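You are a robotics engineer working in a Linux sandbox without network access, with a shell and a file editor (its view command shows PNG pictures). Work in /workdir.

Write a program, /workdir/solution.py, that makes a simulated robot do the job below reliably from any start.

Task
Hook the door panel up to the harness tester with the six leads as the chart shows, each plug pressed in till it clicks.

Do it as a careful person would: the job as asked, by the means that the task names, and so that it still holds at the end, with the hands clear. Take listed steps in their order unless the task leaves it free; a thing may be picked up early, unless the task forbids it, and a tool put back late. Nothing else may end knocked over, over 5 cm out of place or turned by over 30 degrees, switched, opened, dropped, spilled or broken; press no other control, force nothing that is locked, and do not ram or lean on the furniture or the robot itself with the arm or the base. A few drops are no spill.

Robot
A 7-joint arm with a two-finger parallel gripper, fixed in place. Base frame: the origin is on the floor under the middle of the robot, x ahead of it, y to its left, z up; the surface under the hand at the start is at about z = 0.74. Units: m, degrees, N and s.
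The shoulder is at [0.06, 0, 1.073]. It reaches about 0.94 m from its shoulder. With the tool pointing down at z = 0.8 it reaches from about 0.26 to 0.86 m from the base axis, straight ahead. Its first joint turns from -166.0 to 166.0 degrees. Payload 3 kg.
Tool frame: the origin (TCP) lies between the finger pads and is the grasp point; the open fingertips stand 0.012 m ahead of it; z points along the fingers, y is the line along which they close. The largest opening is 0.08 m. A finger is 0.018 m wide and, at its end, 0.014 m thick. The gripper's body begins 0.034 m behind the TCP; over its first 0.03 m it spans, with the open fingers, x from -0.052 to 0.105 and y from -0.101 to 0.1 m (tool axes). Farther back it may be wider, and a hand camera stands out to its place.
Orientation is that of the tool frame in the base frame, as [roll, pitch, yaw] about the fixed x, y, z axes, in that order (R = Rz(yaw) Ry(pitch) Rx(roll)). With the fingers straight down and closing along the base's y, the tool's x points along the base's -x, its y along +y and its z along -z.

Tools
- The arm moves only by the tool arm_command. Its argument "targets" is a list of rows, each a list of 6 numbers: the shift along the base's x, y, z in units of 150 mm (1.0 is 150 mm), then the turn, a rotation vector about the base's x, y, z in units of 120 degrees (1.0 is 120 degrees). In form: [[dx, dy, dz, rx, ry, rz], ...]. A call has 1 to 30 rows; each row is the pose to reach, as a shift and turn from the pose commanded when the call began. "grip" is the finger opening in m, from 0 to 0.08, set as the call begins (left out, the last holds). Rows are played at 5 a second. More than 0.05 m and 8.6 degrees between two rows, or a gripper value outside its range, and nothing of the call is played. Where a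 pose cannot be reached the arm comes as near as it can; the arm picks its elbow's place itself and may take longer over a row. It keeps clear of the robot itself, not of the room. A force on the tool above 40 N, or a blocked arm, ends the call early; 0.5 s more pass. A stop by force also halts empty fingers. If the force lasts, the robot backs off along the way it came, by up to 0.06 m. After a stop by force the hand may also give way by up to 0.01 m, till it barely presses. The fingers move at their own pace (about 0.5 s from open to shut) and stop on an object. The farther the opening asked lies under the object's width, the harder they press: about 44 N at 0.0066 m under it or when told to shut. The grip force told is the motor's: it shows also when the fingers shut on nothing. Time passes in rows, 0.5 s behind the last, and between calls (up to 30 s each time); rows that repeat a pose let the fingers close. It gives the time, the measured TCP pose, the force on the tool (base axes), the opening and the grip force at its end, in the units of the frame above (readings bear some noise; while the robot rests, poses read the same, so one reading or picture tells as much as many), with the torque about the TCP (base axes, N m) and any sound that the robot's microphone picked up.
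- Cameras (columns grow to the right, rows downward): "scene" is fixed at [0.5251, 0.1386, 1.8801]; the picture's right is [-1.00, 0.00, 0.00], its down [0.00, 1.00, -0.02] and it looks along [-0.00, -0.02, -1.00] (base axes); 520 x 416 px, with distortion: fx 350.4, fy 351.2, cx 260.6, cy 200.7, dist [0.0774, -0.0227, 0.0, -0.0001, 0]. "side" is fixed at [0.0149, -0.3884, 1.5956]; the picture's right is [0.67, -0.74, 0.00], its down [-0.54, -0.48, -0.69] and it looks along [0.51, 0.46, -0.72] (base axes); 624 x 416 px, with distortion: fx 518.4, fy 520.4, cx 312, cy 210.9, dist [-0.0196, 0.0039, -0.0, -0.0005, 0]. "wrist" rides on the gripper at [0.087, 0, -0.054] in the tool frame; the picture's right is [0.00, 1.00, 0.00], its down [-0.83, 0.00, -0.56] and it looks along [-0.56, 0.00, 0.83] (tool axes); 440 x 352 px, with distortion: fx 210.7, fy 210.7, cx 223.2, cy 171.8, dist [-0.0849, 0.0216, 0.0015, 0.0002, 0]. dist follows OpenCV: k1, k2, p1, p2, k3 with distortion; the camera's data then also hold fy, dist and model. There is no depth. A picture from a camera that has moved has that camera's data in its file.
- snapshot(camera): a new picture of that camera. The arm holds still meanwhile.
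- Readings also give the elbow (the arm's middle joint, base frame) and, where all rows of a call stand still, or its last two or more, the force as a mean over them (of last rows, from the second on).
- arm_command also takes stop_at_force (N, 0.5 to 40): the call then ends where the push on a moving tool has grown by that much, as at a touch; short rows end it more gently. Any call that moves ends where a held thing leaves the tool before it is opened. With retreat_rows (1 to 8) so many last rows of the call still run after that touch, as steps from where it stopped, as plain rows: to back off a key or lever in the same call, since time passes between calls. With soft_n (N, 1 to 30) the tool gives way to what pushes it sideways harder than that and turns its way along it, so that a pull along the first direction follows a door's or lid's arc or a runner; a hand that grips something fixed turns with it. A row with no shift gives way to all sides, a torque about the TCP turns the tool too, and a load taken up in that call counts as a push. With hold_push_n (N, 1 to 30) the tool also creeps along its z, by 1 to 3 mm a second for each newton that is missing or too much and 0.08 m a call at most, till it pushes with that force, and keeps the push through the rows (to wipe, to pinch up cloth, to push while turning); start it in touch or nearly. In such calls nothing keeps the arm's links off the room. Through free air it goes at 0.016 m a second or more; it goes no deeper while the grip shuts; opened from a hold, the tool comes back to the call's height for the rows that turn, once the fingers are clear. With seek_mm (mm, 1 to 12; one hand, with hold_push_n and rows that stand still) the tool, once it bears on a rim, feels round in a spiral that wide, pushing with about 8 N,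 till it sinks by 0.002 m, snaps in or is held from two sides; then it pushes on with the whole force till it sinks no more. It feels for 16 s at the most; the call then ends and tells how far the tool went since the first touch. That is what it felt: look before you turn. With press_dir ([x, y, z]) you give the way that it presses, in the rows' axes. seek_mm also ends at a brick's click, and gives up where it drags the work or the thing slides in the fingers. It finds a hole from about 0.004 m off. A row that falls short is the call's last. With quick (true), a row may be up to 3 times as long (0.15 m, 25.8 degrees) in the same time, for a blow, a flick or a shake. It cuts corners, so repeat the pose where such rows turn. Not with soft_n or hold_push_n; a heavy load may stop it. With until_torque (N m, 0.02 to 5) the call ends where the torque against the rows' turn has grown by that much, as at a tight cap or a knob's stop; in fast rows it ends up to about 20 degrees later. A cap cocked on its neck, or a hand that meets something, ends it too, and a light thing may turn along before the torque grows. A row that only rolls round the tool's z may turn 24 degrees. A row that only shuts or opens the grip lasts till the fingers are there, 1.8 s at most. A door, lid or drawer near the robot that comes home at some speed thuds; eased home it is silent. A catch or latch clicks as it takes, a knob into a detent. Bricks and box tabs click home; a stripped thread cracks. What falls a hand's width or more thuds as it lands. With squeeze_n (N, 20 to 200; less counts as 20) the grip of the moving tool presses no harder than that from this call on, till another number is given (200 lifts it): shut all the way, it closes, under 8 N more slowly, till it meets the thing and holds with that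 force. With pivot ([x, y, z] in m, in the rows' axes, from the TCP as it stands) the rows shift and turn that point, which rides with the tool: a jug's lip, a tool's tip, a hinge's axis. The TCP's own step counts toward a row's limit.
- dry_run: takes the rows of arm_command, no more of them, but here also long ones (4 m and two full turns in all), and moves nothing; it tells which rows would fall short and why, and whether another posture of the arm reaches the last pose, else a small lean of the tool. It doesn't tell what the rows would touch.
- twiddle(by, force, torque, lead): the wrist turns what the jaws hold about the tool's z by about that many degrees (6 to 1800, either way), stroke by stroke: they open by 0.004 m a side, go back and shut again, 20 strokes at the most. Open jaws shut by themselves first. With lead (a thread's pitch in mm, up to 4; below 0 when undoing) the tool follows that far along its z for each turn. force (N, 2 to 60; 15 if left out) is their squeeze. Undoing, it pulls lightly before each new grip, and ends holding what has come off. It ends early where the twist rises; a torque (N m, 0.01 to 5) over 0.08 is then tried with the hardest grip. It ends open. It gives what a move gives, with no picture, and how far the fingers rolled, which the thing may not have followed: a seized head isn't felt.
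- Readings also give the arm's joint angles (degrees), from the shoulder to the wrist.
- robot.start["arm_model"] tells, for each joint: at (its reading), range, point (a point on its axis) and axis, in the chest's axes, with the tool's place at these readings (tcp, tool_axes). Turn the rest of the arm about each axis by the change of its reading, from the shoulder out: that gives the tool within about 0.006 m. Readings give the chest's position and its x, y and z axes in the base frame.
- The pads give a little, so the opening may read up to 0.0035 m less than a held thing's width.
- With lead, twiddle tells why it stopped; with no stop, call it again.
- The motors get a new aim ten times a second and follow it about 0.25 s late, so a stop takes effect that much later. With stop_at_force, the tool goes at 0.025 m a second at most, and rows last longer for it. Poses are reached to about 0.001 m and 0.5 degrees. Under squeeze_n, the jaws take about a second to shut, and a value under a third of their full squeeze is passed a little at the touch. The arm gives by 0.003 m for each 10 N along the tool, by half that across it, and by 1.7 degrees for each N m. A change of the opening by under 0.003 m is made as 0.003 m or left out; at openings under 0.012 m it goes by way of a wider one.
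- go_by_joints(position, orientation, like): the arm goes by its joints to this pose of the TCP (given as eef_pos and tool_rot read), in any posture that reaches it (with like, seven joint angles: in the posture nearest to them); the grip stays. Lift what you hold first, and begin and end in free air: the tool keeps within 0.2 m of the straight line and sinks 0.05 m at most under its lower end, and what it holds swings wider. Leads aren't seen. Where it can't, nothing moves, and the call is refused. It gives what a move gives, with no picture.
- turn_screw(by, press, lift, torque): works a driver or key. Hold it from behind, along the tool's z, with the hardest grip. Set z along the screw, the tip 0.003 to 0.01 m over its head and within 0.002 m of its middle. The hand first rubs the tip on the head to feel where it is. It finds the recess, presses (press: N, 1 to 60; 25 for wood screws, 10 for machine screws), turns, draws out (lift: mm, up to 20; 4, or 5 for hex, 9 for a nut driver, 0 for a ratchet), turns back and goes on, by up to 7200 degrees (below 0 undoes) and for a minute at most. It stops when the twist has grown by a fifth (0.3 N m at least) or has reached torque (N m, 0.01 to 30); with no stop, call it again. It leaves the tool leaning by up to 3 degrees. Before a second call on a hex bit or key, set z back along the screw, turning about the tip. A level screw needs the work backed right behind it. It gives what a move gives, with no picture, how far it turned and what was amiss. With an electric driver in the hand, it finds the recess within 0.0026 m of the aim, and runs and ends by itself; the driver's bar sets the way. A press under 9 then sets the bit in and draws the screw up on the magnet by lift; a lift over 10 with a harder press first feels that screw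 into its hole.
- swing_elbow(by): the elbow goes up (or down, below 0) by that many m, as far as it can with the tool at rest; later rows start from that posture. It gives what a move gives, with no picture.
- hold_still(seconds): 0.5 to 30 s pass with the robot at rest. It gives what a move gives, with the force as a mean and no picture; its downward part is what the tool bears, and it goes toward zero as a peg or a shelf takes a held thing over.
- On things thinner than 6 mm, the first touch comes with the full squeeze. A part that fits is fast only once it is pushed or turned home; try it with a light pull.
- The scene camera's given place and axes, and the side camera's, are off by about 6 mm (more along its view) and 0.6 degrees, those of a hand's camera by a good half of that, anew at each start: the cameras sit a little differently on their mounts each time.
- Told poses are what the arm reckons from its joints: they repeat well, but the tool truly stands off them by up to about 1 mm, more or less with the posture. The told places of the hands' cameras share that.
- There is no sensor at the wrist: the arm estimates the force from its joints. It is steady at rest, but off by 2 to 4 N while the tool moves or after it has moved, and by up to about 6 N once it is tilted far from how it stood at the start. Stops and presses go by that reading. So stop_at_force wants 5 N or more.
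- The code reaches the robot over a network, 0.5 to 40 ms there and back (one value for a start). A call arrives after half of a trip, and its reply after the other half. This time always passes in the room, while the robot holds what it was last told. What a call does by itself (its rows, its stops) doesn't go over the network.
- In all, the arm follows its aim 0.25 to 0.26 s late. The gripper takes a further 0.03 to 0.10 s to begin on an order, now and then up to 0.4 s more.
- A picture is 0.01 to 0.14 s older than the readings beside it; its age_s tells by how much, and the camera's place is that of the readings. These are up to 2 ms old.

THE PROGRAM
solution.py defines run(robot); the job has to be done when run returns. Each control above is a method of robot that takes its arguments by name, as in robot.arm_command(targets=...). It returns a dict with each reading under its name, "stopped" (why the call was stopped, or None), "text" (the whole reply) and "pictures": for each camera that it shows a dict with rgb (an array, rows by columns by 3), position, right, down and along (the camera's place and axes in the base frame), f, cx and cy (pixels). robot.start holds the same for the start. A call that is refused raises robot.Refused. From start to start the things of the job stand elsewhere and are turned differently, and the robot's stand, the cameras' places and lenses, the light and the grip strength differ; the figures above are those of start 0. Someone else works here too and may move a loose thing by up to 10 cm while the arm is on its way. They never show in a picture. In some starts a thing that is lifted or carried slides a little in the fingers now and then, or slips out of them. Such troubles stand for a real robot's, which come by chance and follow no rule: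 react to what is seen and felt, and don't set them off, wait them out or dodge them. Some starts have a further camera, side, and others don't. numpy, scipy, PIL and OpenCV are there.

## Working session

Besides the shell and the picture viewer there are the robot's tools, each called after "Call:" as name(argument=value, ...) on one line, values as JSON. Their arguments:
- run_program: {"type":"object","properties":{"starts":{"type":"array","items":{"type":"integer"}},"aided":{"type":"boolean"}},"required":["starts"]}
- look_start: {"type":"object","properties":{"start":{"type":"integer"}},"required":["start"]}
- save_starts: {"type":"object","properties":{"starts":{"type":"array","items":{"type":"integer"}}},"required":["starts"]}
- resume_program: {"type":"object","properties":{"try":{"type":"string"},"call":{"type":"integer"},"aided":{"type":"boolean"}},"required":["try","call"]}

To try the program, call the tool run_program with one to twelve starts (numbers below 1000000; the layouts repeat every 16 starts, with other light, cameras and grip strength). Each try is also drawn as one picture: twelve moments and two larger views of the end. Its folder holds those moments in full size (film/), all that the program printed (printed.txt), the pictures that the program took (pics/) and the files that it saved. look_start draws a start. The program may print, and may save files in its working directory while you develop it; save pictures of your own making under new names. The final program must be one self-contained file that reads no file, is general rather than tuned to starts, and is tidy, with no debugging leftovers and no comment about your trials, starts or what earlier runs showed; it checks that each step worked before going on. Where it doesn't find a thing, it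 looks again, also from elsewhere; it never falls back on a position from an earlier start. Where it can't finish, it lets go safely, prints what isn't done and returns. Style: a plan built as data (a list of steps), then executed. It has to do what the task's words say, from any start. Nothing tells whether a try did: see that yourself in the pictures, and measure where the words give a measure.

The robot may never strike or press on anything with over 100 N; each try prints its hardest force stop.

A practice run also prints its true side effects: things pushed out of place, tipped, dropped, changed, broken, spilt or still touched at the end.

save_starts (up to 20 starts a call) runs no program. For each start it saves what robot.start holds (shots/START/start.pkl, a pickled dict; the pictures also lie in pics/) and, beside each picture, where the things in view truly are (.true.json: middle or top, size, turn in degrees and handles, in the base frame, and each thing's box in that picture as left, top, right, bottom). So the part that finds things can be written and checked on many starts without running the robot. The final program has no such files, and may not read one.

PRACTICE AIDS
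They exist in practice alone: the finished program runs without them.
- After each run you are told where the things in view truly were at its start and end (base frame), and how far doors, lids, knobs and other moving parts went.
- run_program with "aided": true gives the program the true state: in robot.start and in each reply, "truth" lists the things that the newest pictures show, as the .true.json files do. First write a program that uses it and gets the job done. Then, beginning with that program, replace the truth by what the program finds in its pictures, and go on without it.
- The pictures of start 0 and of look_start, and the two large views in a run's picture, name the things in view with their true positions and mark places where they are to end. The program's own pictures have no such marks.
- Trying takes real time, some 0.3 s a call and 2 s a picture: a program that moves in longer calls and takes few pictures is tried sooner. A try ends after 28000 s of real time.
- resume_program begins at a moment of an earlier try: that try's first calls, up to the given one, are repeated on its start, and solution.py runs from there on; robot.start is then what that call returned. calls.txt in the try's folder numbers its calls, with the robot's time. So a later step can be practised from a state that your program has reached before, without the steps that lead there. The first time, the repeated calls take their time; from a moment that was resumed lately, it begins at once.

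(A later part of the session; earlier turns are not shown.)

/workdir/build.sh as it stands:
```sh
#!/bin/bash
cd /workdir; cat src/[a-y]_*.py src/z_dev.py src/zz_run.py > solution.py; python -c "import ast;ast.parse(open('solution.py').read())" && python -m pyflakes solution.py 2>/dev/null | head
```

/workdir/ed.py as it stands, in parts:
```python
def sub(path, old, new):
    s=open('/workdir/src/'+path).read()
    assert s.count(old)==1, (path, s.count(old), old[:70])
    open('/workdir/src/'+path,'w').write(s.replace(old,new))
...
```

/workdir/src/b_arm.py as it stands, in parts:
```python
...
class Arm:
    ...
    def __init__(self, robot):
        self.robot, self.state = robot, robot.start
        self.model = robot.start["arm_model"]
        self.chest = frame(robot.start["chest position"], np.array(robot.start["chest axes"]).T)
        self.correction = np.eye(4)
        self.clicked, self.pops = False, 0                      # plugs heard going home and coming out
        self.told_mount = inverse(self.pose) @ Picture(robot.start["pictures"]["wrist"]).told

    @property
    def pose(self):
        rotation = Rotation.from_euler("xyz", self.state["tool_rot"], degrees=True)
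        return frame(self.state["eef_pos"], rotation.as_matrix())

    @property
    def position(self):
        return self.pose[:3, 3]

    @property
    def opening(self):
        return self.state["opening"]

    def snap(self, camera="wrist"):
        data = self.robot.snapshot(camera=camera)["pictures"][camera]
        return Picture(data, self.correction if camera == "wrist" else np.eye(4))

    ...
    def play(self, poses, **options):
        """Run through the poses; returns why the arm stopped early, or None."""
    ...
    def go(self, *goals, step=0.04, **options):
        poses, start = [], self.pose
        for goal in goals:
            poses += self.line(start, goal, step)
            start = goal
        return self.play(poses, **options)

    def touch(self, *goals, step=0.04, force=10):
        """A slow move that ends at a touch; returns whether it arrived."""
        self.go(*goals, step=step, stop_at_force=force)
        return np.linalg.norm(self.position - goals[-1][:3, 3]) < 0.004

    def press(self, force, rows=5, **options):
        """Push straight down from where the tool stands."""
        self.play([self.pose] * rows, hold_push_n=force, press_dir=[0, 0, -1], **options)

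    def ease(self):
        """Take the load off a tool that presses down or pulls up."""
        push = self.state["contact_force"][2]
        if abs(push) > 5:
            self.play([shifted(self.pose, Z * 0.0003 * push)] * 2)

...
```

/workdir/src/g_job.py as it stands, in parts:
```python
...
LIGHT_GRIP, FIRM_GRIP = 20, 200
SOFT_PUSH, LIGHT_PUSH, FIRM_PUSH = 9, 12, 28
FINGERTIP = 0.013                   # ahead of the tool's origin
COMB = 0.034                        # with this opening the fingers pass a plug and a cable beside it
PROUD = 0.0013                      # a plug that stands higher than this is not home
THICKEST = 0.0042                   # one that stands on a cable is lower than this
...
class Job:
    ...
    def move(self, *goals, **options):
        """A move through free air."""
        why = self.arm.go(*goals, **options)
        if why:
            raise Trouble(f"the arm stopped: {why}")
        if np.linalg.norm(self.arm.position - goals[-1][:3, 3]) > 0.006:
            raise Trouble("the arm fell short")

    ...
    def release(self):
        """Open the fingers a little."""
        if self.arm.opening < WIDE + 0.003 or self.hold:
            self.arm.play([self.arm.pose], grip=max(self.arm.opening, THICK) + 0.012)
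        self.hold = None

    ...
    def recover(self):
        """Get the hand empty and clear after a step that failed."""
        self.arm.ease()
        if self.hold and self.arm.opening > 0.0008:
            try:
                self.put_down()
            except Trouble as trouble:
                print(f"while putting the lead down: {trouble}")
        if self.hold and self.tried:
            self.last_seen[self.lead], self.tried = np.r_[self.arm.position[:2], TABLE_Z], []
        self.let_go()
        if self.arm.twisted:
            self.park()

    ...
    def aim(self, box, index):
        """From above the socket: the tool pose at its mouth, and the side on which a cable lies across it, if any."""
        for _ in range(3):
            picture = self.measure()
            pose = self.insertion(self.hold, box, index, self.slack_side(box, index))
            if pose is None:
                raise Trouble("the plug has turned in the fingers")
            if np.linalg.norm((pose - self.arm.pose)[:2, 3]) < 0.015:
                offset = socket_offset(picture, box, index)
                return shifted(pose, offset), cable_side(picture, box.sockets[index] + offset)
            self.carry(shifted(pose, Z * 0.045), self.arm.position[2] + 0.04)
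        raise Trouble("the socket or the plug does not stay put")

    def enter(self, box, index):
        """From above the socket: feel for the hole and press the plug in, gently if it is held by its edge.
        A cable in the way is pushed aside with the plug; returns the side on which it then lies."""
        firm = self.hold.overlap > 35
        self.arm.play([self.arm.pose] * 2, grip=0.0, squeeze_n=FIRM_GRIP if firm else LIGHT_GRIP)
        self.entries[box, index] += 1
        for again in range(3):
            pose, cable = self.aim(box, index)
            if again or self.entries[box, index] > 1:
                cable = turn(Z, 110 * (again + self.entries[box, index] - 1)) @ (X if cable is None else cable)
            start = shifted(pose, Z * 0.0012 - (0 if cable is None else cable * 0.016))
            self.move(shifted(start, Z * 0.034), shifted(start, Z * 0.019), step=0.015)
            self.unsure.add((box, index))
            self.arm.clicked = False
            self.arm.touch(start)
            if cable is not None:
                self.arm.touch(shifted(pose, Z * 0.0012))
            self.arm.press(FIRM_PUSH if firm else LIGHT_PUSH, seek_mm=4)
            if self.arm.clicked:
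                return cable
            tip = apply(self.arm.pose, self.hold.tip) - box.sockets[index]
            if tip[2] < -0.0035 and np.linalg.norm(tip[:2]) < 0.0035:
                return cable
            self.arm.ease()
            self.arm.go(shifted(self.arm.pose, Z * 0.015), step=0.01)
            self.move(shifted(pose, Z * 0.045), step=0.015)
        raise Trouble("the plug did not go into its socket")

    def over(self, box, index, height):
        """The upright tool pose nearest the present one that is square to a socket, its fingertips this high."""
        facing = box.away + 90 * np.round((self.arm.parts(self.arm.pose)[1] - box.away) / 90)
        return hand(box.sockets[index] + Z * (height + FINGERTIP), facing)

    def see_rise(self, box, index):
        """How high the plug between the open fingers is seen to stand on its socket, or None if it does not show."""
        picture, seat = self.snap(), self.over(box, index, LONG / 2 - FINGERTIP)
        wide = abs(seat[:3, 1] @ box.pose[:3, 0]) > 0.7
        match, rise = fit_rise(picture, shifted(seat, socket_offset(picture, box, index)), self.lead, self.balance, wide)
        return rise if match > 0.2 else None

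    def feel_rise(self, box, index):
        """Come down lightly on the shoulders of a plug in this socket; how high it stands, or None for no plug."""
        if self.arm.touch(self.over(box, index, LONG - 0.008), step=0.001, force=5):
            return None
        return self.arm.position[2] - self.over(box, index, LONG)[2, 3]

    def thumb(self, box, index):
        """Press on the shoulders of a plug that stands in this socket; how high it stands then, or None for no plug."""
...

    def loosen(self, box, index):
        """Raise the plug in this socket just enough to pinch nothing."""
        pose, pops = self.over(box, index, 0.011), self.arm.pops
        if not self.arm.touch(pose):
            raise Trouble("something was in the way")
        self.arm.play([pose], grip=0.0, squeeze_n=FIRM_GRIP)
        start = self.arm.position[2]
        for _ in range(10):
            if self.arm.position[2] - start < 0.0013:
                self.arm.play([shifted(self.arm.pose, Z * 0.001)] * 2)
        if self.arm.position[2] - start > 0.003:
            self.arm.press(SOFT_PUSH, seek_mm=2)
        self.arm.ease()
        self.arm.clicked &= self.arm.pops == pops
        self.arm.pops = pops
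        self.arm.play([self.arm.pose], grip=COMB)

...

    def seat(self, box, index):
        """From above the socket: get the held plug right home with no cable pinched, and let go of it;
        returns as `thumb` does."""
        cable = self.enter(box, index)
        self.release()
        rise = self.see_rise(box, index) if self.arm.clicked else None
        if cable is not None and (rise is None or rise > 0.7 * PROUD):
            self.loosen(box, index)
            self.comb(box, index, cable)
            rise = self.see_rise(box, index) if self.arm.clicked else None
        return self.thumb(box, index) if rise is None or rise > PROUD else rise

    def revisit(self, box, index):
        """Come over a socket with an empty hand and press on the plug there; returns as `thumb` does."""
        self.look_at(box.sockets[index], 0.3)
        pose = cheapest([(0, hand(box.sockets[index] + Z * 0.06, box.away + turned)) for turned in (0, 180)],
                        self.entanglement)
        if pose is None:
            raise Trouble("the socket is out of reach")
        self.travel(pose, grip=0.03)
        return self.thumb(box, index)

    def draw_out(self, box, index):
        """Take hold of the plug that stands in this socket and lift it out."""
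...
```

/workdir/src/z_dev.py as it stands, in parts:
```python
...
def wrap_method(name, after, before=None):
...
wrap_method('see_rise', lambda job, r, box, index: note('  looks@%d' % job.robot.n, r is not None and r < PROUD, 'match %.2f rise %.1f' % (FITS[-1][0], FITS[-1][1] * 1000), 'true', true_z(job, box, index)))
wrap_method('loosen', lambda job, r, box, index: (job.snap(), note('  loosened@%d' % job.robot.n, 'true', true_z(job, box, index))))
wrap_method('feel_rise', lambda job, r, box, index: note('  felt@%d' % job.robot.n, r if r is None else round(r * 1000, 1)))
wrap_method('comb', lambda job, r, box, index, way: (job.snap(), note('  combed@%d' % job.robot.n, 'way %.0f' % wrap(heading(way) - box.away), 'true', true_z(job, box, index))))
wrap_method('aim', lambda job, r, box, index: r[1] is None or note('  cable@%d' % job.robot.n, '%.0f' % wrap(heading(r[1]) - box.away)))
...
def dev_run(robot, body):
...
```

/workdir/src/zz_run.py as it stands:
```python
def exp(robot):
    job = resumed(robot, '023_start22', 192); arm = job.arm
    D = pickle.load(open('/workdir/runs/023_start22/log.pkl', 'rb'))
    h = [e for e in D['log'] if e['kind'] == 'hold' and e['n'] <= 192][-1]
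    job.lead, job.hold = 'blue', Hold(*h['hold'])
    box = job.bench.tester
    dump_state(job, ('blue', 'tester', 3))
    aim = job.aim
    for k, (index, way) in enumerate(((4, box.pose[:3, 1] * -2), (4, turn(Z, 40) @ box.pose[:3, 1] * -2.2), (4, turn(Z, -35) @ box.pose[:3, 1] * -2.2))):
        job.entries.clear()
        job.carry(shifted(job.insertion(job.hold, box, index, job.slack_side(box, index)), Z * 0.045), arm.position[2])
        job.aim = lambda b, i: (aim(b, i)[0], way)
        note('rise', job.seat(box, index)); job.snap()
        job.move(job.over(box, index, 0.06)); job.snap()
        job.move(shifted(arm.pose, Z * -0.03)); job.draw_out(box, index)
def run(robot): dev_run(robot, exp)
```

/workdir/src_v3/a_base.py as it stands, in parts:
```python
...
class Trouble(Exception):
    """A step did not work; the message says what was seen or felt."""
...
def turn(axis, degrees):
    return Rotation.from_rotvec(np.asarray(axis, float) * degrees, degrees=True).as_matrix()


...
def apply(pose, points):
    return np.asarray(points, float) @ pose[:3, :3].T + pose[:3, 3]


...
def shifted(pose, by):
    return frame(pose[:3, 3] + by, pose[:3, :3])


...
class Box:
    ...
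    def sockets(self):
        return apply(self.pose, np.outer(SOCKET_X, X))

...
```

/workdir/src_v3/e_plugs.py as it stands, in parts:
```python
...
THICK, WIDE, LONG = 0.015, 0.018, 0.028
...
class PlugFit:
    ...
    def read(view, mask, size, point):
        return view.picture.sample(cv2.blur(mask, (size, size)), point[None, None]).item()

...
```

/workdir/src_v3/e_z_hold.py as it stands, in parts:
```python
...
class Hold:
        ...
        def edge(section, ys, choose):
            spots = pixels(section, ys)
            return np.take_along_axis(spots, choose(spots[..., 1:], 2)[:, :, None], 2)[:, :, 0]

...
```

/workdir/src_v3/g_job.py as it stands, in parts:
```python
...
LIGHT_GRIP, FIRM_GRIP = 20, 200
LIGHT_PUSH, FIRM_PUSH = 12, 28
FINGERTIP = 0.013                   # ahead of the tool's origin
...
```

```bash
cd /workdir && cp -r src src_v4 && cat > e1.py <<'EOF'
from ed import *
G='g_job.py'
sub(G,'SOFT_PUSH, LIGHT_PUSH, FIRM_PUSH = 9, 12, 28','LIGHT_PUSH, FIRM_PUSH = 12, 28')
sub(G,'COMB = 0.034                        # with this opening the fingers pass a plug and a cable beside it\n','')
s=open('src/'+G).read()
a=s.index('    def loosen(self'); b=s.index('    def revisit(self')
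s=s[:a]+'''    def seat(self, box, index):
        """From above the socket: get the held plug home and let go of it; returns as `thumb` does.
        If a cable may be caught under it, it is drawn out and put in again from another side."""
        while True:
            crossed = self.enter(box, index)
            self.release()
            rise = self.see_rise(box, index) if self.arm.clicked else None
            if not crossed or self.entries[box, index] > 2 or rise is not None and rise < 0.7 * PROUD:
                return self.thumb(box, index) if rise is None or rise > PROUD else rise
            self.draw_out(box, index)

'''+s[b:]
a=s.index('    def enter(self'); b=s.index('    def over(self')
s=s[:a]+'''    def enter(self, box, index):
        """From above the socket: feel for the hole and press the plug in, gently if it is held by its edge.
        A cable in the way is pushed aside with the plug; returns whether there may be one."""
        firm, earlier = self.hold.overlap > 35, self.entries[box, index]
        self.arm.play([self.arm.pose] * 2, grip=0.0, squeeze_n=FIRM_GRIP if firm else LIGHT_GRIP)
        self.entries[box, index] += 1 if firm else 0.5
        for again in range(3):
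            pose, cable = self.aim(box, index)
            if again or earlier >= 1:
                cable = turn(Z, 110 * (again + int(earlier))) @ (X if cable is None else cable)
            start = shifted(pose, Z * 0.0012 - (0 if cable is None else cable * 0.016))
            self.move(shifted(start, Z * 0.034), shifted(start, Z * 0.019), step=0.015)
            self.unsure.add((box, index))
            self.arm.clicked = False
            self.arm.touch(start)
            if cable is not None:
                self.arm.touch(shifted(pose, Z * 0.0012))
            self.arm.press(FIRM_PUSH if firm else LIGHT_PUSH, seek_mm=4)
            tip = apply(self.arm.pose, self.hold.tip) - box.sockets[index]
            if self.arm.clicked or tip[2] < -0.0035 and np.linalg.norm(tip[:2]) < 0.0035:
                return cable is not None
            self.arm.ease()
            self.arm.go(shifted(self.arm.pose, Z * 0.015), step=0.01)
            self.move(shifted(pose, Z * 0.045), step=0.015)
        raise Trouble("the plug did not go into its socket")

'''+s[b:]
open('src/'+G,'w').write(s)
sub(G,'''        if self.arm.touch(self.over(box, index, LONG - 0.008), step=0.001, force=5):
            return None
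        return''','''        for _ in range(3):
            if self.arm.touch(self.over(box, index, LONG - 0.008), step=0.001, force=5):
                return None
            if not self.arm.slipped:
                break
        return''')
sub(G,'''            self.arm.ease()
            self.move(shifted(self.arm.pose, Z * 0.004))
            rise = self.feel_rise(box, index)
        self.move(shifted(self.arm.pose, Z * 0.004))
''','''            self.arm.ease()
            self.arm.go(shifted(self.arm.pose, Z * 0.004))
            rise = self.feel_rise(box, index)
        self.arm.go(shifted(self.arm.pose, Z * 0.004))
''')
sub(G,'''        self.arm.ease()
        if self.hold and self.arm.opening > 0.0008:''','''        if self.arm.slipped:
            self.arm.play([self.arm.pose] * 5)
        self.arm.ease()
        if self.hold and self.arm.opening > 0.0008:''')
sub('b_arm.py','''    def snap(self, camera="wrist"):''','''    @property
    def slipped(self):
        """Whether the last move ended because something slid out of the fingers."""
        return "left the tool" in str(self.state.get("stopped"))

    def snap(self, camera="wrist"):''')
s=open('src/z_dev.py').read()
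s='\n'.join(l for l in s.split('\n') if not l.startswith("wrap_method('loosen'") and not l.startswith("wrap_method('comb'"))
open('src/z_dev.py','w').write(s)
open('src/zz_run.py','w').write('def run(robot): dev_run(robot, _run)\n')
EOF
python e1.py && ./build.sh && grep -n "entries" src/*.py
```

```text
src/g_job.py:48:        self.entries = collections.Counter()                    # how often a plug has been brought to a socket
src/g_job.py:541:        firm, earlier = self.hold.overlap > 35, self.entries[box, index]
src/g_job.py:543:        self.entries[box, index] += 1 if firm else 0.5
src/g_job.py:608:            if not crossed or self.entries[box, index] > 2 or rise is not None and rise < 0.7 * PROUD:
src/g_job.py:635:        return rise is not None and rise < (THICKEST if self.arm.clicked and self.entries[box, index] > 2 else PROUD)
src/g_job.py:669:                if rise is None or rise > PROUD and not self.arm.clicked and self.entries[box, index] < 3:
```

Call:
run_program(starts=[28,29,30,31,32,33,34,35,36,37,38,39], aided=true)

```text
start 28: the program ran to its end; ended at 1169 s after 550 calls; force stops 1, the hardest at 40 N; side effects: none; picture: runs/031_start28/film.png
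truly, at the start (base frame, m): red lead middle [0.674, -0.088, 0.743]; red plug middle [0.61, -0.179, 0.747], turned -171.0 degrees; red plug middle [0.646, -0.196, 0.747], turned -76.0 degrees; green lead middle [0.749, -0.172, 0.743]; green plug middle [0.661, -0.242, 0.747], turned 155.0 degrees; green plug middle [0.691, -0.268, 0.747], turned -90.0 degrees; white lead middle [0.869, -0.273, 0.743]; white plug middle [0.802, -0.363, 0.747], turned 170.0 degrees; white plug middle [0.838, -0.381, 0.747], turned -75.0 degrees; yellow lead middle [0.192, -0.614, 0.743]; yellow plug middle [0.199, -0.502, 0.747], turned -83.0 degrees; yellow plug middle [0.237, -0.512, 0.747], turned -141.0 degrees; orange lead middle [0.252, -0.723, 0.743]; orange plug middle [0.298, -0.621, 0.747], turned -105.0 degrees; orange plug middle [0.331, -0.644, 0.747], turned -163.0 degrees; blue lead middle [0.318, -0.75, 0.743]
truly, at the end (base frame, m): red lead middle [0.529, -0.344, 0.823]; red plug middle [0.565, -0.31, 0.783], turned -47.0 degrees; red plug middle [0.567, -0.416, 0.809], turned -45.0 degrees; green lead middle [0.372, -0.548, 0.816]; green plug middle [0.359, -0.5, 0.783], turned -47.0 degrees; green plug middle [0.447, -0.532, 0.809], turned 134.0 degrees; white lead middle [0.488, -0.497, 0.832]; white plug middle [0.527, -0.454, 0.809], turned -46.0 degrees; white plug middle [0.4, -0.462, 0.783], turned -47.0 degrees; yellow lead middle [0.525, -0.369, 0.817]; yellow plug middle [0.482, -0.386, 0.783], turned -47.0 degrees; yellow plug middle [0.607, -0.377, 0.809], turned 134.0 degrees; orange lead middle [0.467, -0.51, 0.848]; orange plug middle [0.441, -0.424, 0.783], turned -48.0 degrees; orange plug middle [0.407, -0.571, 0.809], turned -45.0 degrees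; blue lead middle [0.547, -0.435, 0.82]

start 29: the program ran to its end; ended at 2414 s after 1226 calls; force stops 7, the hardest at 47 N; side effects: none; picture: runs/031_start29/film.png
truly, at the start (base frame, m): red lead middle [0.027, 0.609, 0.743]; red plug middle [0.12, 0.546, 0.747], turned -80.0 degrees; red plug middle [0.136, 0.582, 0.747], turned 15.0 degrees; green lead middle [0.169, 0.741, 0.743]; green plug middle [0.172, 0.629, 0.747], turned 87.0 degrees; green plug middle [0.211, 0.637, 0.747], turned 82.0 degrees; white lead middle [0.15, 0.754, 0.745]; white plug middle [0.257, 0.713, 0.748], turned -10.0 degrees; white plug middle [0.262, 0.76, 0.748], turned -11.0 degrees; yellow lead middle [0.558, 0.084, 0.743]; yellow plug middle [0.47, 0.155, 0.747], turned -29.0 degrees; yellow plug middle [0.5, 0.181, 0.747], turned -87.0 degrees; orange lead middle [0.607, 0.19, 0.743]; orange plug middle [0.527, 0.269, 0.747], turned -35.0 degrees; orange plug middle [0.56, 0.292, 0.747], turned -93.0 degrees; blue lead middle [0.747, 0.253, 0.743]
truly, at the end (base frame, m): red lead middle [0.293, 0.557, 0.83]; red plug middle [0.344, 0.527, 0.809], turned 45.0 degrees; red plug middle [0.256, 0.538, 0.783], turned -134.0 degrees; green lead middle [0.477, 0.339, 0.815]; green plug middle [0.451, 0.336, 0.783], turned 42.0 degrees; green plug middle [0.46, 0.405, 0.809], turned -135.0 degrees; white lead middle [0.385, 0.453, 0.818]; white plug middle [0.412, 0.376, 0.783], turned 46.0 degrees; white plug middle [0.383, 0.487, 0.809], turned -137.0 degrees; yellow lead middle [0.37, 0.518, 0.836]; yellow plug middle [0.305, 0.567, 0.809], turned 43.0 degrees; yellow plug middle [0.334, 0.457, 0.783], turned 46.0 degrees; orange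 lead middle [0.416, 0.389, 0.815]; orange plug middle [0.499, 0.365, 0.809], turned -139.0 degrees; orange plug middle [0.373, 0.417, 0.783], turned 43.0 degrees; blue lead middle [0.334, 0.515, 0.826]

start 30: the program ran to its end; ended at 1021 s after 513 calls; force stops 1, the hardest at 40 N; side effects: none; picture: runs/031_start30/film.png
truly, at the start (base frame, m): red lead middle [-0.038, 0.591, 0.745]; red plug middle [0.047, 0.517, 0.747], turned -122.0 degrees; red plug middle [0.066, 0.552, 0.747], turned 180.0 degrees; green lead middle [0.032, 0.618, 0.744]; green plug middle [0.134, 0.574, 0.747], turned 13.0 degrees; green plug middle [0.145, 0.612, 0.747], turned 120.0 degrees; white lead middle [0.116, 0.744, 0.743]; white plug middle [0.211, 0.685, 0.747], turned -95.0 degrees; white plug middle [0.226, 0.722, 0.747], turned 20.0 degrees; yellow lead middle [0.498, 0.088, 0.743]; yellow plug middle [0.445, 0.187, 0.747], turned -52.0 degrees; yellow plug middle [0.483, 0.199, 0.747], turned -110.0 degrees; orange lead middle [0.657, 0.238, 0.743]; orange plug middle [0.546, 0.245, 0.747], turned -16.0 degrees; orange plug middle [0.555, 0.284, 0.747], turned 171.0 degrees; blue lead middle [0.709, 0.306, 0.743]
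truly, at the end (base frame, m): red lead middle [0.27, 0.488, 0.818]; red plug middle [0.296, 0.553, 0.809], turned -140.0 degrees; red plug middle [0.207, 0.518, 0.783], turned 41.0 degrees; green lead middle [0.417, 0.386, 0.82]; green plug middle [0.39, 0.308, 0.783], turned -137.0 degrees; green plug middle [0.408, 0.429, 0.809], turned 42.0 degrees; white lead middle [0.362, 0.435, 0.816]; white plug middle [0.354, 0.35, 0.783], turned 43.0 degrees; white plug middle [0.333, 0.512, 0.809], turned 41.0 degrees; yellow lead middle [0.272, 0.484, 0.82]; yellow plug middle [0.28, 0.434, 0.783], turned -139.0 degrees; yellow plug middle [0.259, 0.594, 0.809], turned -137.0 degrees; orange lead middle [0.372, 0.436, 0.855]; orange plug middle [0.445, 0.387, 0.809], turned 42.0 degrees; orange plug middle [0.317, 0.392, 0.783], turned -140.0 degrees; blue lead middle [0.332, 0.502, 0.828]

start 31: the program ran to its end; ended at 1139 s after 545 calls; force stops 0; side effects: none; picture: runs/031_start31/film.png
truly, at the start (base frame, m): red lead middle [0.027, 0.578, 0.744]; red plug middle [0.103, 0.496, 0.747], turned -133.0 degrees; red plug middle [0.127, 0.528, 0.747], turned -60.0 degrees; green lead middle [0.101, 0.546, 0.743]; green plug middle [0.172, 0.46, 0.747], turned 156.0 degrees; green plug middle [0.198, 0.49, 0.747], turned 133.0 degrees; white lead middle [0.233, 0.765, 0.743]; white plug middle [0.23, 0.653, 0.747], turned -155.0 degrees; white plug middle [0.27, 0.659, 0.747], turned -40.0 degrees; yellow lead middle [0.554, 0.02, 0.743]; yellow plug middle [0.467, 0.09, 0.747], turned -29.0 degrees; yellow plug middle [0.497, 0.116, 0.747], turned -87.0 degrees; orange lead middle [0.664, 0.158, 0.743]; orange plug middle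 [0.567, 0.214, 0.747], turned -20.0 degrees; orange plug middle [0.592, 0.245, 0.747], turned -78.0 degrees; blue lead middle [0.747, 0.193, 0.743]
truly, at the end (base frame, m): red lead middle [0.351, 0.419, 0.833]; red plug middle [0.274, 0.448, 0.783], turned 51.0 degrees; red plug middle [0.367, 0.502, 0.809], turned 45.0 degrees; green lead middle [0.524, 0.326, 0.824]; green plug middle [0.489, 0.387, 0.809], turned 47.0 degrees; green plug middle [0.49, 0.271, 0.783], turned 52.0 degrees; white lead middle [0.444, 0.424, 0.827]; white plug middle [0.447, 0.307, 0.783], turned -127.0 degrees; white plug middle [0.408, 0.464, 0.809], turned -135.0 degrees; yellow lead middle [0.312, 0.438, 0.84]; yellow plug middle [0.36, 0.377, 0.783], turned -129.0 degrees; yellow plug middle [0.327, 0.541, 0.809], turned -131.0 degrees; orange lead middle [0.45, 0.389, 0.855]; orange plug middle [0.53, 0.349, 0.809], turned 47.0 degrees; orange plug middle [0.404, 0.341, 0.783], turned -129.0 degrees; blue lead middle [0.411, 0.44, 0.83]

start 32: the program ran to its end; ended at 1177 s after 578 calls; force stops 1, the hardest at 48 N; side effects: none; picture: runs/031_start32/film.png
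truly, at the start (base frame, m): red lead middle [0.433, 0.527, 0.745]; red plug middle [0.411, 0.418, 0.747], turned 69.0 degrees; red plug middle [0.451, 0.417, 0.747], turned -1.0 degrees; green lead middle [0.494, 0.555, 0.744]; green plug middle [0.529, 0.455, 0.747], turned -42.0 degrees; green plug middle [0.565, 0.463, 0.747], turned 117.0 degrees; white lead middle [0.645, 0.487, 0.743]; white plug middle [0.603, 0.382, 0.747], turned -175.0 degrees; white plug middle [0.642, 0.374, 0.747], turned -60.0 degrees; yellow lead middle [0.483, -0.266, 0.743]; yellow plug middle [0.46, -0.156, 0.747], turned 95.0 degrees; yellow plug middle [0.5, -0.155, 0.747], turned -156.0 degrees; orange lead middle [0.439, -0.184, 0.744]; orange plug middle [0.439, -0.072, 0.747], turned 70.0 degrees; orange plug middle [0.478, -0.083, 0.747], turned 105.0 degrees; blue lead middle [0.723, -0.23, 0.743]
truly, at the end (base frame, m): red lead middle [0.505, 0.204, 0.834]; red plug middle [0.497, 0.287, 0.783], turned -7.0 degrees; red plug middle [0.574, 0.225, 0.809], turned -1.0 degrees; green lead middle [0.528, 0.025, 0.826]; green plug middle [0.576, 0.056, 0.812], turned -179.0 degrees; green plug middle [0.464, 0.009, 0.783], turned -4.0 degrees; white lead middle [0.539, 0.08, 0.818]; white plug middle [0.471, 0.065, 0.783], turned -5.0 degrees; white plug middle [0.575, 0.168, 0.809], turned -178.0 degrees; yellow lead middle [0.529, 0.184, 0.836]; yellow plug middle [0.573, 0.28, 0.809], turned -178.0 degrees; yellow plug middle [0.484, 0.176, 0.783], turned -7.0 degrees; orange lead middle [0.507, 0.083, 0.815]; orange plug middle [0.477, 0.12, 0.783], turned 173.0 degrees; orange plug middle [0.578, 0.0, 0.809], turned 2.0 degrees; blue lead middle [0.572, 0.191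, 0.825]

start 33: the program ran to its end; ended at 803 s after 392 calls; force stops 0; side effects: none; picture: runs/031_start33/film.png
truly, at the start (base frame, m): red lead middle [0.714, -0.033, 0.744]; red plug middle [0.613, -0.082, 0.747], turned 30.0 degrees; red plug middle [0.638, -0.114, 0.748], turned -142.0 degrees; green lead middle [0.734, -0.073, 0.744]; green plug middle [0.683, -0.179, 0.747], turned 115.0 degrees; green plug middle [0.726, -0.179, 0.747], turned 180.0 degrees; white lead middle [0.822, -0.178, 0.743]; white plug middle [0.78, -0.282, 0.747], turned -176.0 degrees; white plug middle [0.819, -0.29, 0.747], turned -61.0 degrees; yellow lead middle [0.124, -0.493, 0.743]; yellow plug middle [0.223, -0.44, 0.747], turned -112.0 degrees; yellow plug middle [0.236, -0.479, 0.747], turned 166.0 degrees; orange lead middle [0.215, -0.587, 0.743]; orange plug middle [0.304, -0.519, 0.747], turned -133.0 degrees; orange plug middle [0.322, -0.555, 0.747], turned 169.0 degrees; blue lead middle [0.287, -0.683, 0.743]
truly, at the end (base frame, m): red lead middle [0.612, -0.234, 0.825]; red plug middle [0.618, -0.325, 0.809], turned 130.0 degrees; red plug middle [0.565, -0.203, 0.783], turned -44.0 degrees; green lead middle [0.421, -0.461, 0.823]; green plug middle [0.491, -0.434, 0.809], turned -49.0 degrees; green plug middle [0.375, -0.409, 0.783], turned -42.0 degrees; white lead middle [0.498, -0.391, 0.832]; white plug middle [0.413, -0.368, 0.783], turned -40.0 degrees; white plug middle [0.575, -0.361, 0.809], turned -51.0 degrees; yellow lead middle [0.577, -0.271, 0.83]; yellow plug middle [0.66, -0.288, 0.809], turned 131.0 degrees; yellow plug middle [0.489, -0.285, 0.783], turned 138.0 degrees; orange lead middle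 [0.493, -0.391, 0.853]; orange plug middle [0.448, -0.471, 0.809], turned -49.0 degrees; orange plug middle [0.45, -0.326, 0.783], turned 137.0 degrees; blue lead middle [0.557, -0.327, 0.822]

start 34: the program ran to its end; ended at 1146 s after 578 calls; force stops 0; side effects: none; picture: runs/031_start34/film.png
truly, at the start (base frame, m): red lead middle [0.047, 0.524, 0.743]; red plug middle [0.067, 0.414, 0.747], turned -125.0 degrees; red plug middle [0.105, 0.428, 0.747], turned -30.0 degrees; green lead middle [0.15, 0.627, 0.745]; green plug middle [0.175, 0.527, 0.747], turned 43.0 degrees; green plug middle [0.221, 0.531, 0.747], turned 33.0 degrees; white lead middle [0.163, 0.657, 0.744]; white plug middle [0.242, 0.577, 0.748], turned -37.0 degrees; white plug middle [0.264, 0.609, 0.747], turned 130.0 degrees; yellow lead middle [0.54, 0.044, 0.743]; yellow plug middle [0.43, 0.069, 0.747], turned -3.0 degrees; yellow plug middle [0.446, 0.106, 0.747], turned -61.0 degrees; orange lead middle [0.682, 0.093, 0.743]; orange plug middle [0.583, 0.147, 0.747], turned -19.0 degrees; orange plug middle [0.608, 0.178, 0.747], turned -77.0 degrees; blue lead middle [0.692, 0.251, 0.743]
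truly, at the end (base frame, m): red lead middle [0.317, 0.397, 0.829]; red plug middle [0.351, 0.454, 0.809], turned -140.0 degrees; red plug middle [0.255, 0.427, 0.783], turned 43.0 degrees; green lead middle [0.408, 0.288, 0.818]; green plug middle [0.444, 0.222, 0.783], turned -135.0 degrees; green plug middle [0.464, 0.33, 0.809], turned 42.0 degrees; white lead middle [0.428, 0.326, 0.821]; white plug middle [0.407, 0.263, 0.783], turned 45.0 degrees; white plug middle [0.389, 0.413, 0.809], turned -136.0 degrees; yellow lead middle [0.35, 0.392, 0.842]; yellow plug middle [0.314, 0.496, 0.809], turned -137.0 degrees; yellow plug middle [0.33, 0.345, 0.783], turned 43.0 degrees; orange lead middle [0.432, 0.341, 0.855]; orange plug middle [0.502, 0.288, 0.809], turned 42.0 degrees; orange plug middle [0.368, 0.304, 0.783], turned -137.0 degrees; blue lead middle [0.381, 0.395, 0.84]

start 35: the program ran to its end; ended at 939 s after 471 calls; force stops 0; side effects: none; picture: runs/031_start35/film.png
truly, at the start (base frame, m): red lead middle [0.067, 0.562, 0.743]; red plug middle [0.17, 0.518, 0.747], turned -81.0 degrees; red plug middle [0.179, 0.557, 0.747], turned 25.0 degrees; green lead middle [0.228, 0.642, 0.743]; green plug middle [0.27, 0.538, 0.747], turned -131.0 degrees; green plug middle [0.304, 0.56, 0.747], turned -16.0 degrees; white lead middle [0.285, 0.724, 0.743]; white plug middle [0.326, 0.62, 0.747], turned -132.0 degrees; white plug middle [0.36, 0.641, 0.747], turned -17.0 degrees; yellow lead middle [0.669, 0.056, 0.744]; yellow plug middle [0.562, 0.088, 0.747], turned 65.0 degrees; yellow plug middle [0.579, 0.124, 0.747], turned -15.0 degrees; orange lead middle [0.708, 0.079, 0.744]; orange plug middle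 [0.657, 0.179, 0.747], turned 131.0 degrees; orange plug middle [0.695, 0.19, 0.747], turned 180.0 degrees; blue lead middle [0.775, 0.207, 0.743]
truly, at the end (base frame, m): red lead middle [0.373, 0.475, 0.847]; red plug middle [0.357, 0.452, 0.783], turned 42.0 degrees; red plug middle [0.467, 0.496, 0.809], turned 38.0 degrees; green lead middle [0.582, 0.299, 0.819]; green plug middle [0.551, 0.25, 0.783], turned 45.0 degrees; green plug middle [0.571, 0.365, 0.812], turned -141.0 degrees; white lead middle [0.538, 0.356, 0.816]; white plug middle [0.512, 0.291, 0.783], turned 46.0 degrees; white plug middle [0.502, 0.452, 0.809], turned -140.0 degrees; yellow lead middle [0.387, 0.46, 0.856]; yellow plug middle [0.434, 0.371, 0.783], turned -135.0 degrees; yellow plug middle [0.432, 0.54, 0.809], turned -142.0 degrees; orange lead middle [0.54, 0.377, 0.849]; orange plug middle [0.473, 0.331, 0.783], turned 44.0 degrees; orange plug middle [0.607, 0.321, 0.809], turned 39.0 degrees; blue lead middle [0.475, 0.453, 0.831]

start 36: the program ran to its end; ended at 1037 s after 506 calls; force stops 0; side effects: none; picture: runs/031_start36/film.png
truly, at the start (base frame, m): red lead middle [-0.06, 0.713, 0.743]; red plug middle [0.037, 0.659, 0.747], turned 24.0 degrees; red plug middle [0.05, 0.697, 0.747], turned 151.0 degrees; green lead middle [0.053, 0.704, 0.748]; green plug middle [0.077, 0.596, 0.747], turned -72.0 degrees; green plug middle [0.114, 0.611, 0.747], turned 128.0 degrees; white lead middle [0.069, 0.8, 0.743]; white plug middle [0.173, 0.758, 0.747], turned -119.0 degrees; white plug middle [0.181, 0.797, 0.747], turned 64.0 degrees; yellow lead middle [0.515, 0.184, 0.743]; yellow plug middle [0.445, 0.271, 0.747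], turned -41.0 degrees; yellow plug middle [0.48, 0.29, 0.747], turned -100.0 degrees; orange lead middle [0.65, 0.281, 0.743]; orange plug middle [0.544, 0.319, 0.747], turned -10.0 degrees; orange plug middle [0.564, 0.353, 0.747], turned -68.0 degrees; blue lead middle [0.75, 0.435, 0.743]
truly, at the end (base frame, m): red lead middle [0.242, 0.656, 0.818]; red plug middle [0.214, 0.594, 0.783], turned 44.0 degrees; red plug middle [0.311, 0.642, 0.809], turned 40.0 degrees; green lead middle [0.452, 0.466, 0.818]; green plug middle [0.419, 0.513, 0.809], turned -141.0 degrees; green plug middle [0.417, 0.402, 0.783], turned 48.0 degrees; white lead middle [0.369, 0.528, 0.833]; white plug middle [0.376, 0.441, 0.783], turned 49.0 degrees; white plug middle [0.347, 0.599, 0.809], turned -142.0 degrees; yellow lead middle [0.294, 0.588, 0.818]; yellow plug middle [0.295, 0.517, 0.783], turned 47.0 degrees; yellow plug middle [0.275, 0.685, 0.809], turned -139.0 degrees; orange lead middle [0.374, 0.467, 0.816]; orange plug middle [0.455, 0.47, 0.809], turned -141.0 degrees; orange plug middle [0.335, 0.479, 0.783], turned 46.0 degrees; blue lead middle [0.332, 0.601, 0.82]

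start 37: the program ran to its end; ended at 986 s after 482 calls; force stops 1, the hardest at 40 N; side effects: none; picture: runs/031_start37/film.png
truly, at the start (base frame, m): red lead middle [0.035, 0.616, 0.743]; red plug middle [0.09, 0.519, 0.747], turned -106.0 degrees; red plug middle [0.12, 0.545, 0.747], turned -11.0 degrees; green lead middle [0.109, 0.666, 0.743]; green plug middle [0.159, 0.565, 0.747], turned -127.0 degrees; green plug middle [0.191, 0.589, 0.747], turned -11.0 degrees; white lead middle [0.205, 0.75, 0.743]; white plug middle [0.225, 0.639, 0.747], turned -143.0 degrees; white plug middle [0.262, 0.653, 0.747], turned -28.0 degrees; yellow lead middle [0.604, 0.086, 0.743]; yellow plug middle [0.548, 0.183, 0.747], turned -50.0 degrees; yellow plug middle [0.586, 0.197, 0.747], turned -108.0 degrees; orange lead middle [0.669, 0.209, 0.743]; orange plug middle [0.578, 0.275, 0.747], turned -26.0 degrees; orange plug middle [0.606, 0.302, 0.747], turned -84.0 degrees; blue lead middle [0.756, 0.364, 0.743]
truly, at the end (base frame, m): red lead middle [0.288, 0.546, 0.835]; red plug middle [0.38, 0.54, 0.809], turned -138.0 degrees; red plug middle [0.253, 0.506, 0.783], turned 49.0 degrees; green lead middle [0.521, 0.356, 0.829]; green plug middle [0.472, 0.331, 0.783], turned 51.0 degrees; green plug middle [0.497, 0.42, 0.809], turned -136.0 degrees; white lead middle [0.461, 0.416, 0.827]; white plug middle [0.428, 0.366, 0.783], turned 53.0 degrees; white plug middle [0.42, 0.5, 0.809], turned -135.0 degrees; yellow lead middle [0.355, 0.525, 0.837]; yellow plug middle [0.342, 0.58, 0.809], turned -137.0 degrees; yellow plug middle [0.341, 0.436, 0.783], turned -128.0 degrees; orange lead middle [0.453, 0.422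, 0.837]; orange plug middle [0.536, 0.379, 0.809], turned 44.0 degrees; orange plug middle [0.384, 0.4, 0.783], turned -129.0 degrees; blue lead middle [0.37, 0.427, 0.827]

start 38: the program ran to its end; ended at 1027 s after 483 calls; force stops 1, the hardest at 40 N; side effects: none; picture: runs/031_start38/film.png
truly, at the start (base frame, m): red lead middle [0.045, 0.597, 0.744]; red plug middle [0.054, 0.485, 0.748], turned -73.0 degrees; red plug middle [0.098, 0.497, 0.748], turned -73.0 degrees; green lead middle [0.065, 0.584, 0.745]; green plug middle [0.162, 0.523, 0.747], turned -167.0 degrees; green plug middle [0.172, 0.564, 0.747], turned -57.0 degrees; white lead middle [0.318, 0.695, 0.743]; white plug middle [0.4, 0.619, 0.747], turned -106.0 degrees; white plug middle [0.422, 0.653, 0.747], turned 9.0 degrees; yellow lead middle [0.476, -0.031, 0.743]; yellow plug middle [0.434, 0.073, 0.747], turned -41.0 degrees; yellow plug middle [0.473, 0.081, 0.747], turned 15.0 degrees; orange lead middle [0.604, 0.092, 0.743]; orange plug middle [0.501, 0.136, 0.747], turned -13.0 degrees; orange plug middle [0.523, 0.169, 0.747], turned -71.0 degrees; blue lead middle [0.681, 0.154, 0.743]
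truly, at the end (base frame, m): red lead middle [0.286, 0.393, 0.812]; red plug middle [0.358, 0.447, 0.809], turned -134.0 degrees; red plug middle [0.247, 0.441, 0.783], turned 46.0 degrees; green lead middle [0.499, 0.29, 0.817]; green plug middle [0.48, 0.332, 0.809], turned -134.0 degrees; green plug middle [0.45, 0.247, 0.783], turned 48.0 degrees; white lead middle [0.442, 0.367, 0.819]; white plug middle [0.399, 0.409, 0.809], turned -134.0 degrees; white plug middle [0.409, 0.286, 0.783], turned 48.0 degrees; yellow lead middle [0.286, 0.408, 0.824]; yellow plug middle [0.328, 0.363, 0.783], turned 46.0 degrees; yellow plug middle [0.318, 0.485, 0.809], turned -132.0 degrees; orange lead middle [0.433, 0.346, 0.854]; orange plug middle [0.521, 0.293, 0.809], turned 47.0 degrees; orange plug middle [0.368, 0.324, 0.783], turned -134.0 degrees; blue lead middle [0.369, 0.367, 0.813]

start 39: the program ran to its end; ended at 1164 s after 601 calls; force stops 1, the hardest at 40 N; side effects: none; picture: runs/031_start39/film.png
truly, at the start (base frame, m): red lead middle [0.064, 0.615, 0.743]; red plug middle [0.168, 0.572, 0.747], turned 132.0 degrees; red plug middle [0.176, 0.612, 0.747], turned -143.0 degrees; green lead middle [0.192, 0.619, 0.743]; green plug middle [0.196, 0.508, 0.747], turned 80.0 degrees; green plug middle [0.227, 0.534, 0.747], turned -162.0 degrees; white lead middle [0.212, 0.743, 0.743]; white plug middle [0.283, 0.656, 0.747], turned -114.0 degrees; white plug middle [0.309, 0.687, 0.747], turned 1.0 degrees; yellow lead middle [0.635, 0.056, 0.744]; yellow plug middle [0.567, 0.145, 0.747], turned 40.0 degrees; yellow plug middle [0.592, 0.158, 0.747], turned -39.0 degrees; orange lead middle [0.615, 0.128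, 0.743]; orange plug middle [0.543, 0.215, 0.747], turned 111.0 degrees; orange plug middle [0.578, 0.233, 0.747], turned 155.0 degrees; blue lead middle [0.818, 0.302, 0.743]
truly, at the end (base frame, m): red lead middle [0.327, 0.485, 0.877]; red plug middle [0.409, 0.527, 0.809], turned -136.0 degrees; red plug middle [0.286, 0.482, 0.783], turned 49.0 degrees; green lead middle [0.541, 0.337, 0.82]; green plug middle [0.527, 0.406, 0.811], turned -136.0 degrees; green plug middle [0.501, 0.304, 0.783], turned 52.0 degrees; white lead middle [0.477, 0.417, 0.815]; white plug middle [0.458, 0.34, 0.783], turned 53.0 degrees; white plug middle [0.448, 0.487, 0.809], turned 46.0 degrees; yellow lead middle [0.386, 0.504, 0.841]; yellow plug middle [0.37, 0.567, 0.809], turned -138.0 degrees; yellow plug middle [0.372, 0.411, 0.783], turned -129.0 degrees; orange lead middle [0.497, 0.418, 0.84]; orange plug middle [0.415, 0.375, 0.784], turned 50.0 degrees; orange plug middle [0.565, 0.367, 0.81], turned 44.0 degrees; blue lead middle [0.418, 0.479, 0.828]
```

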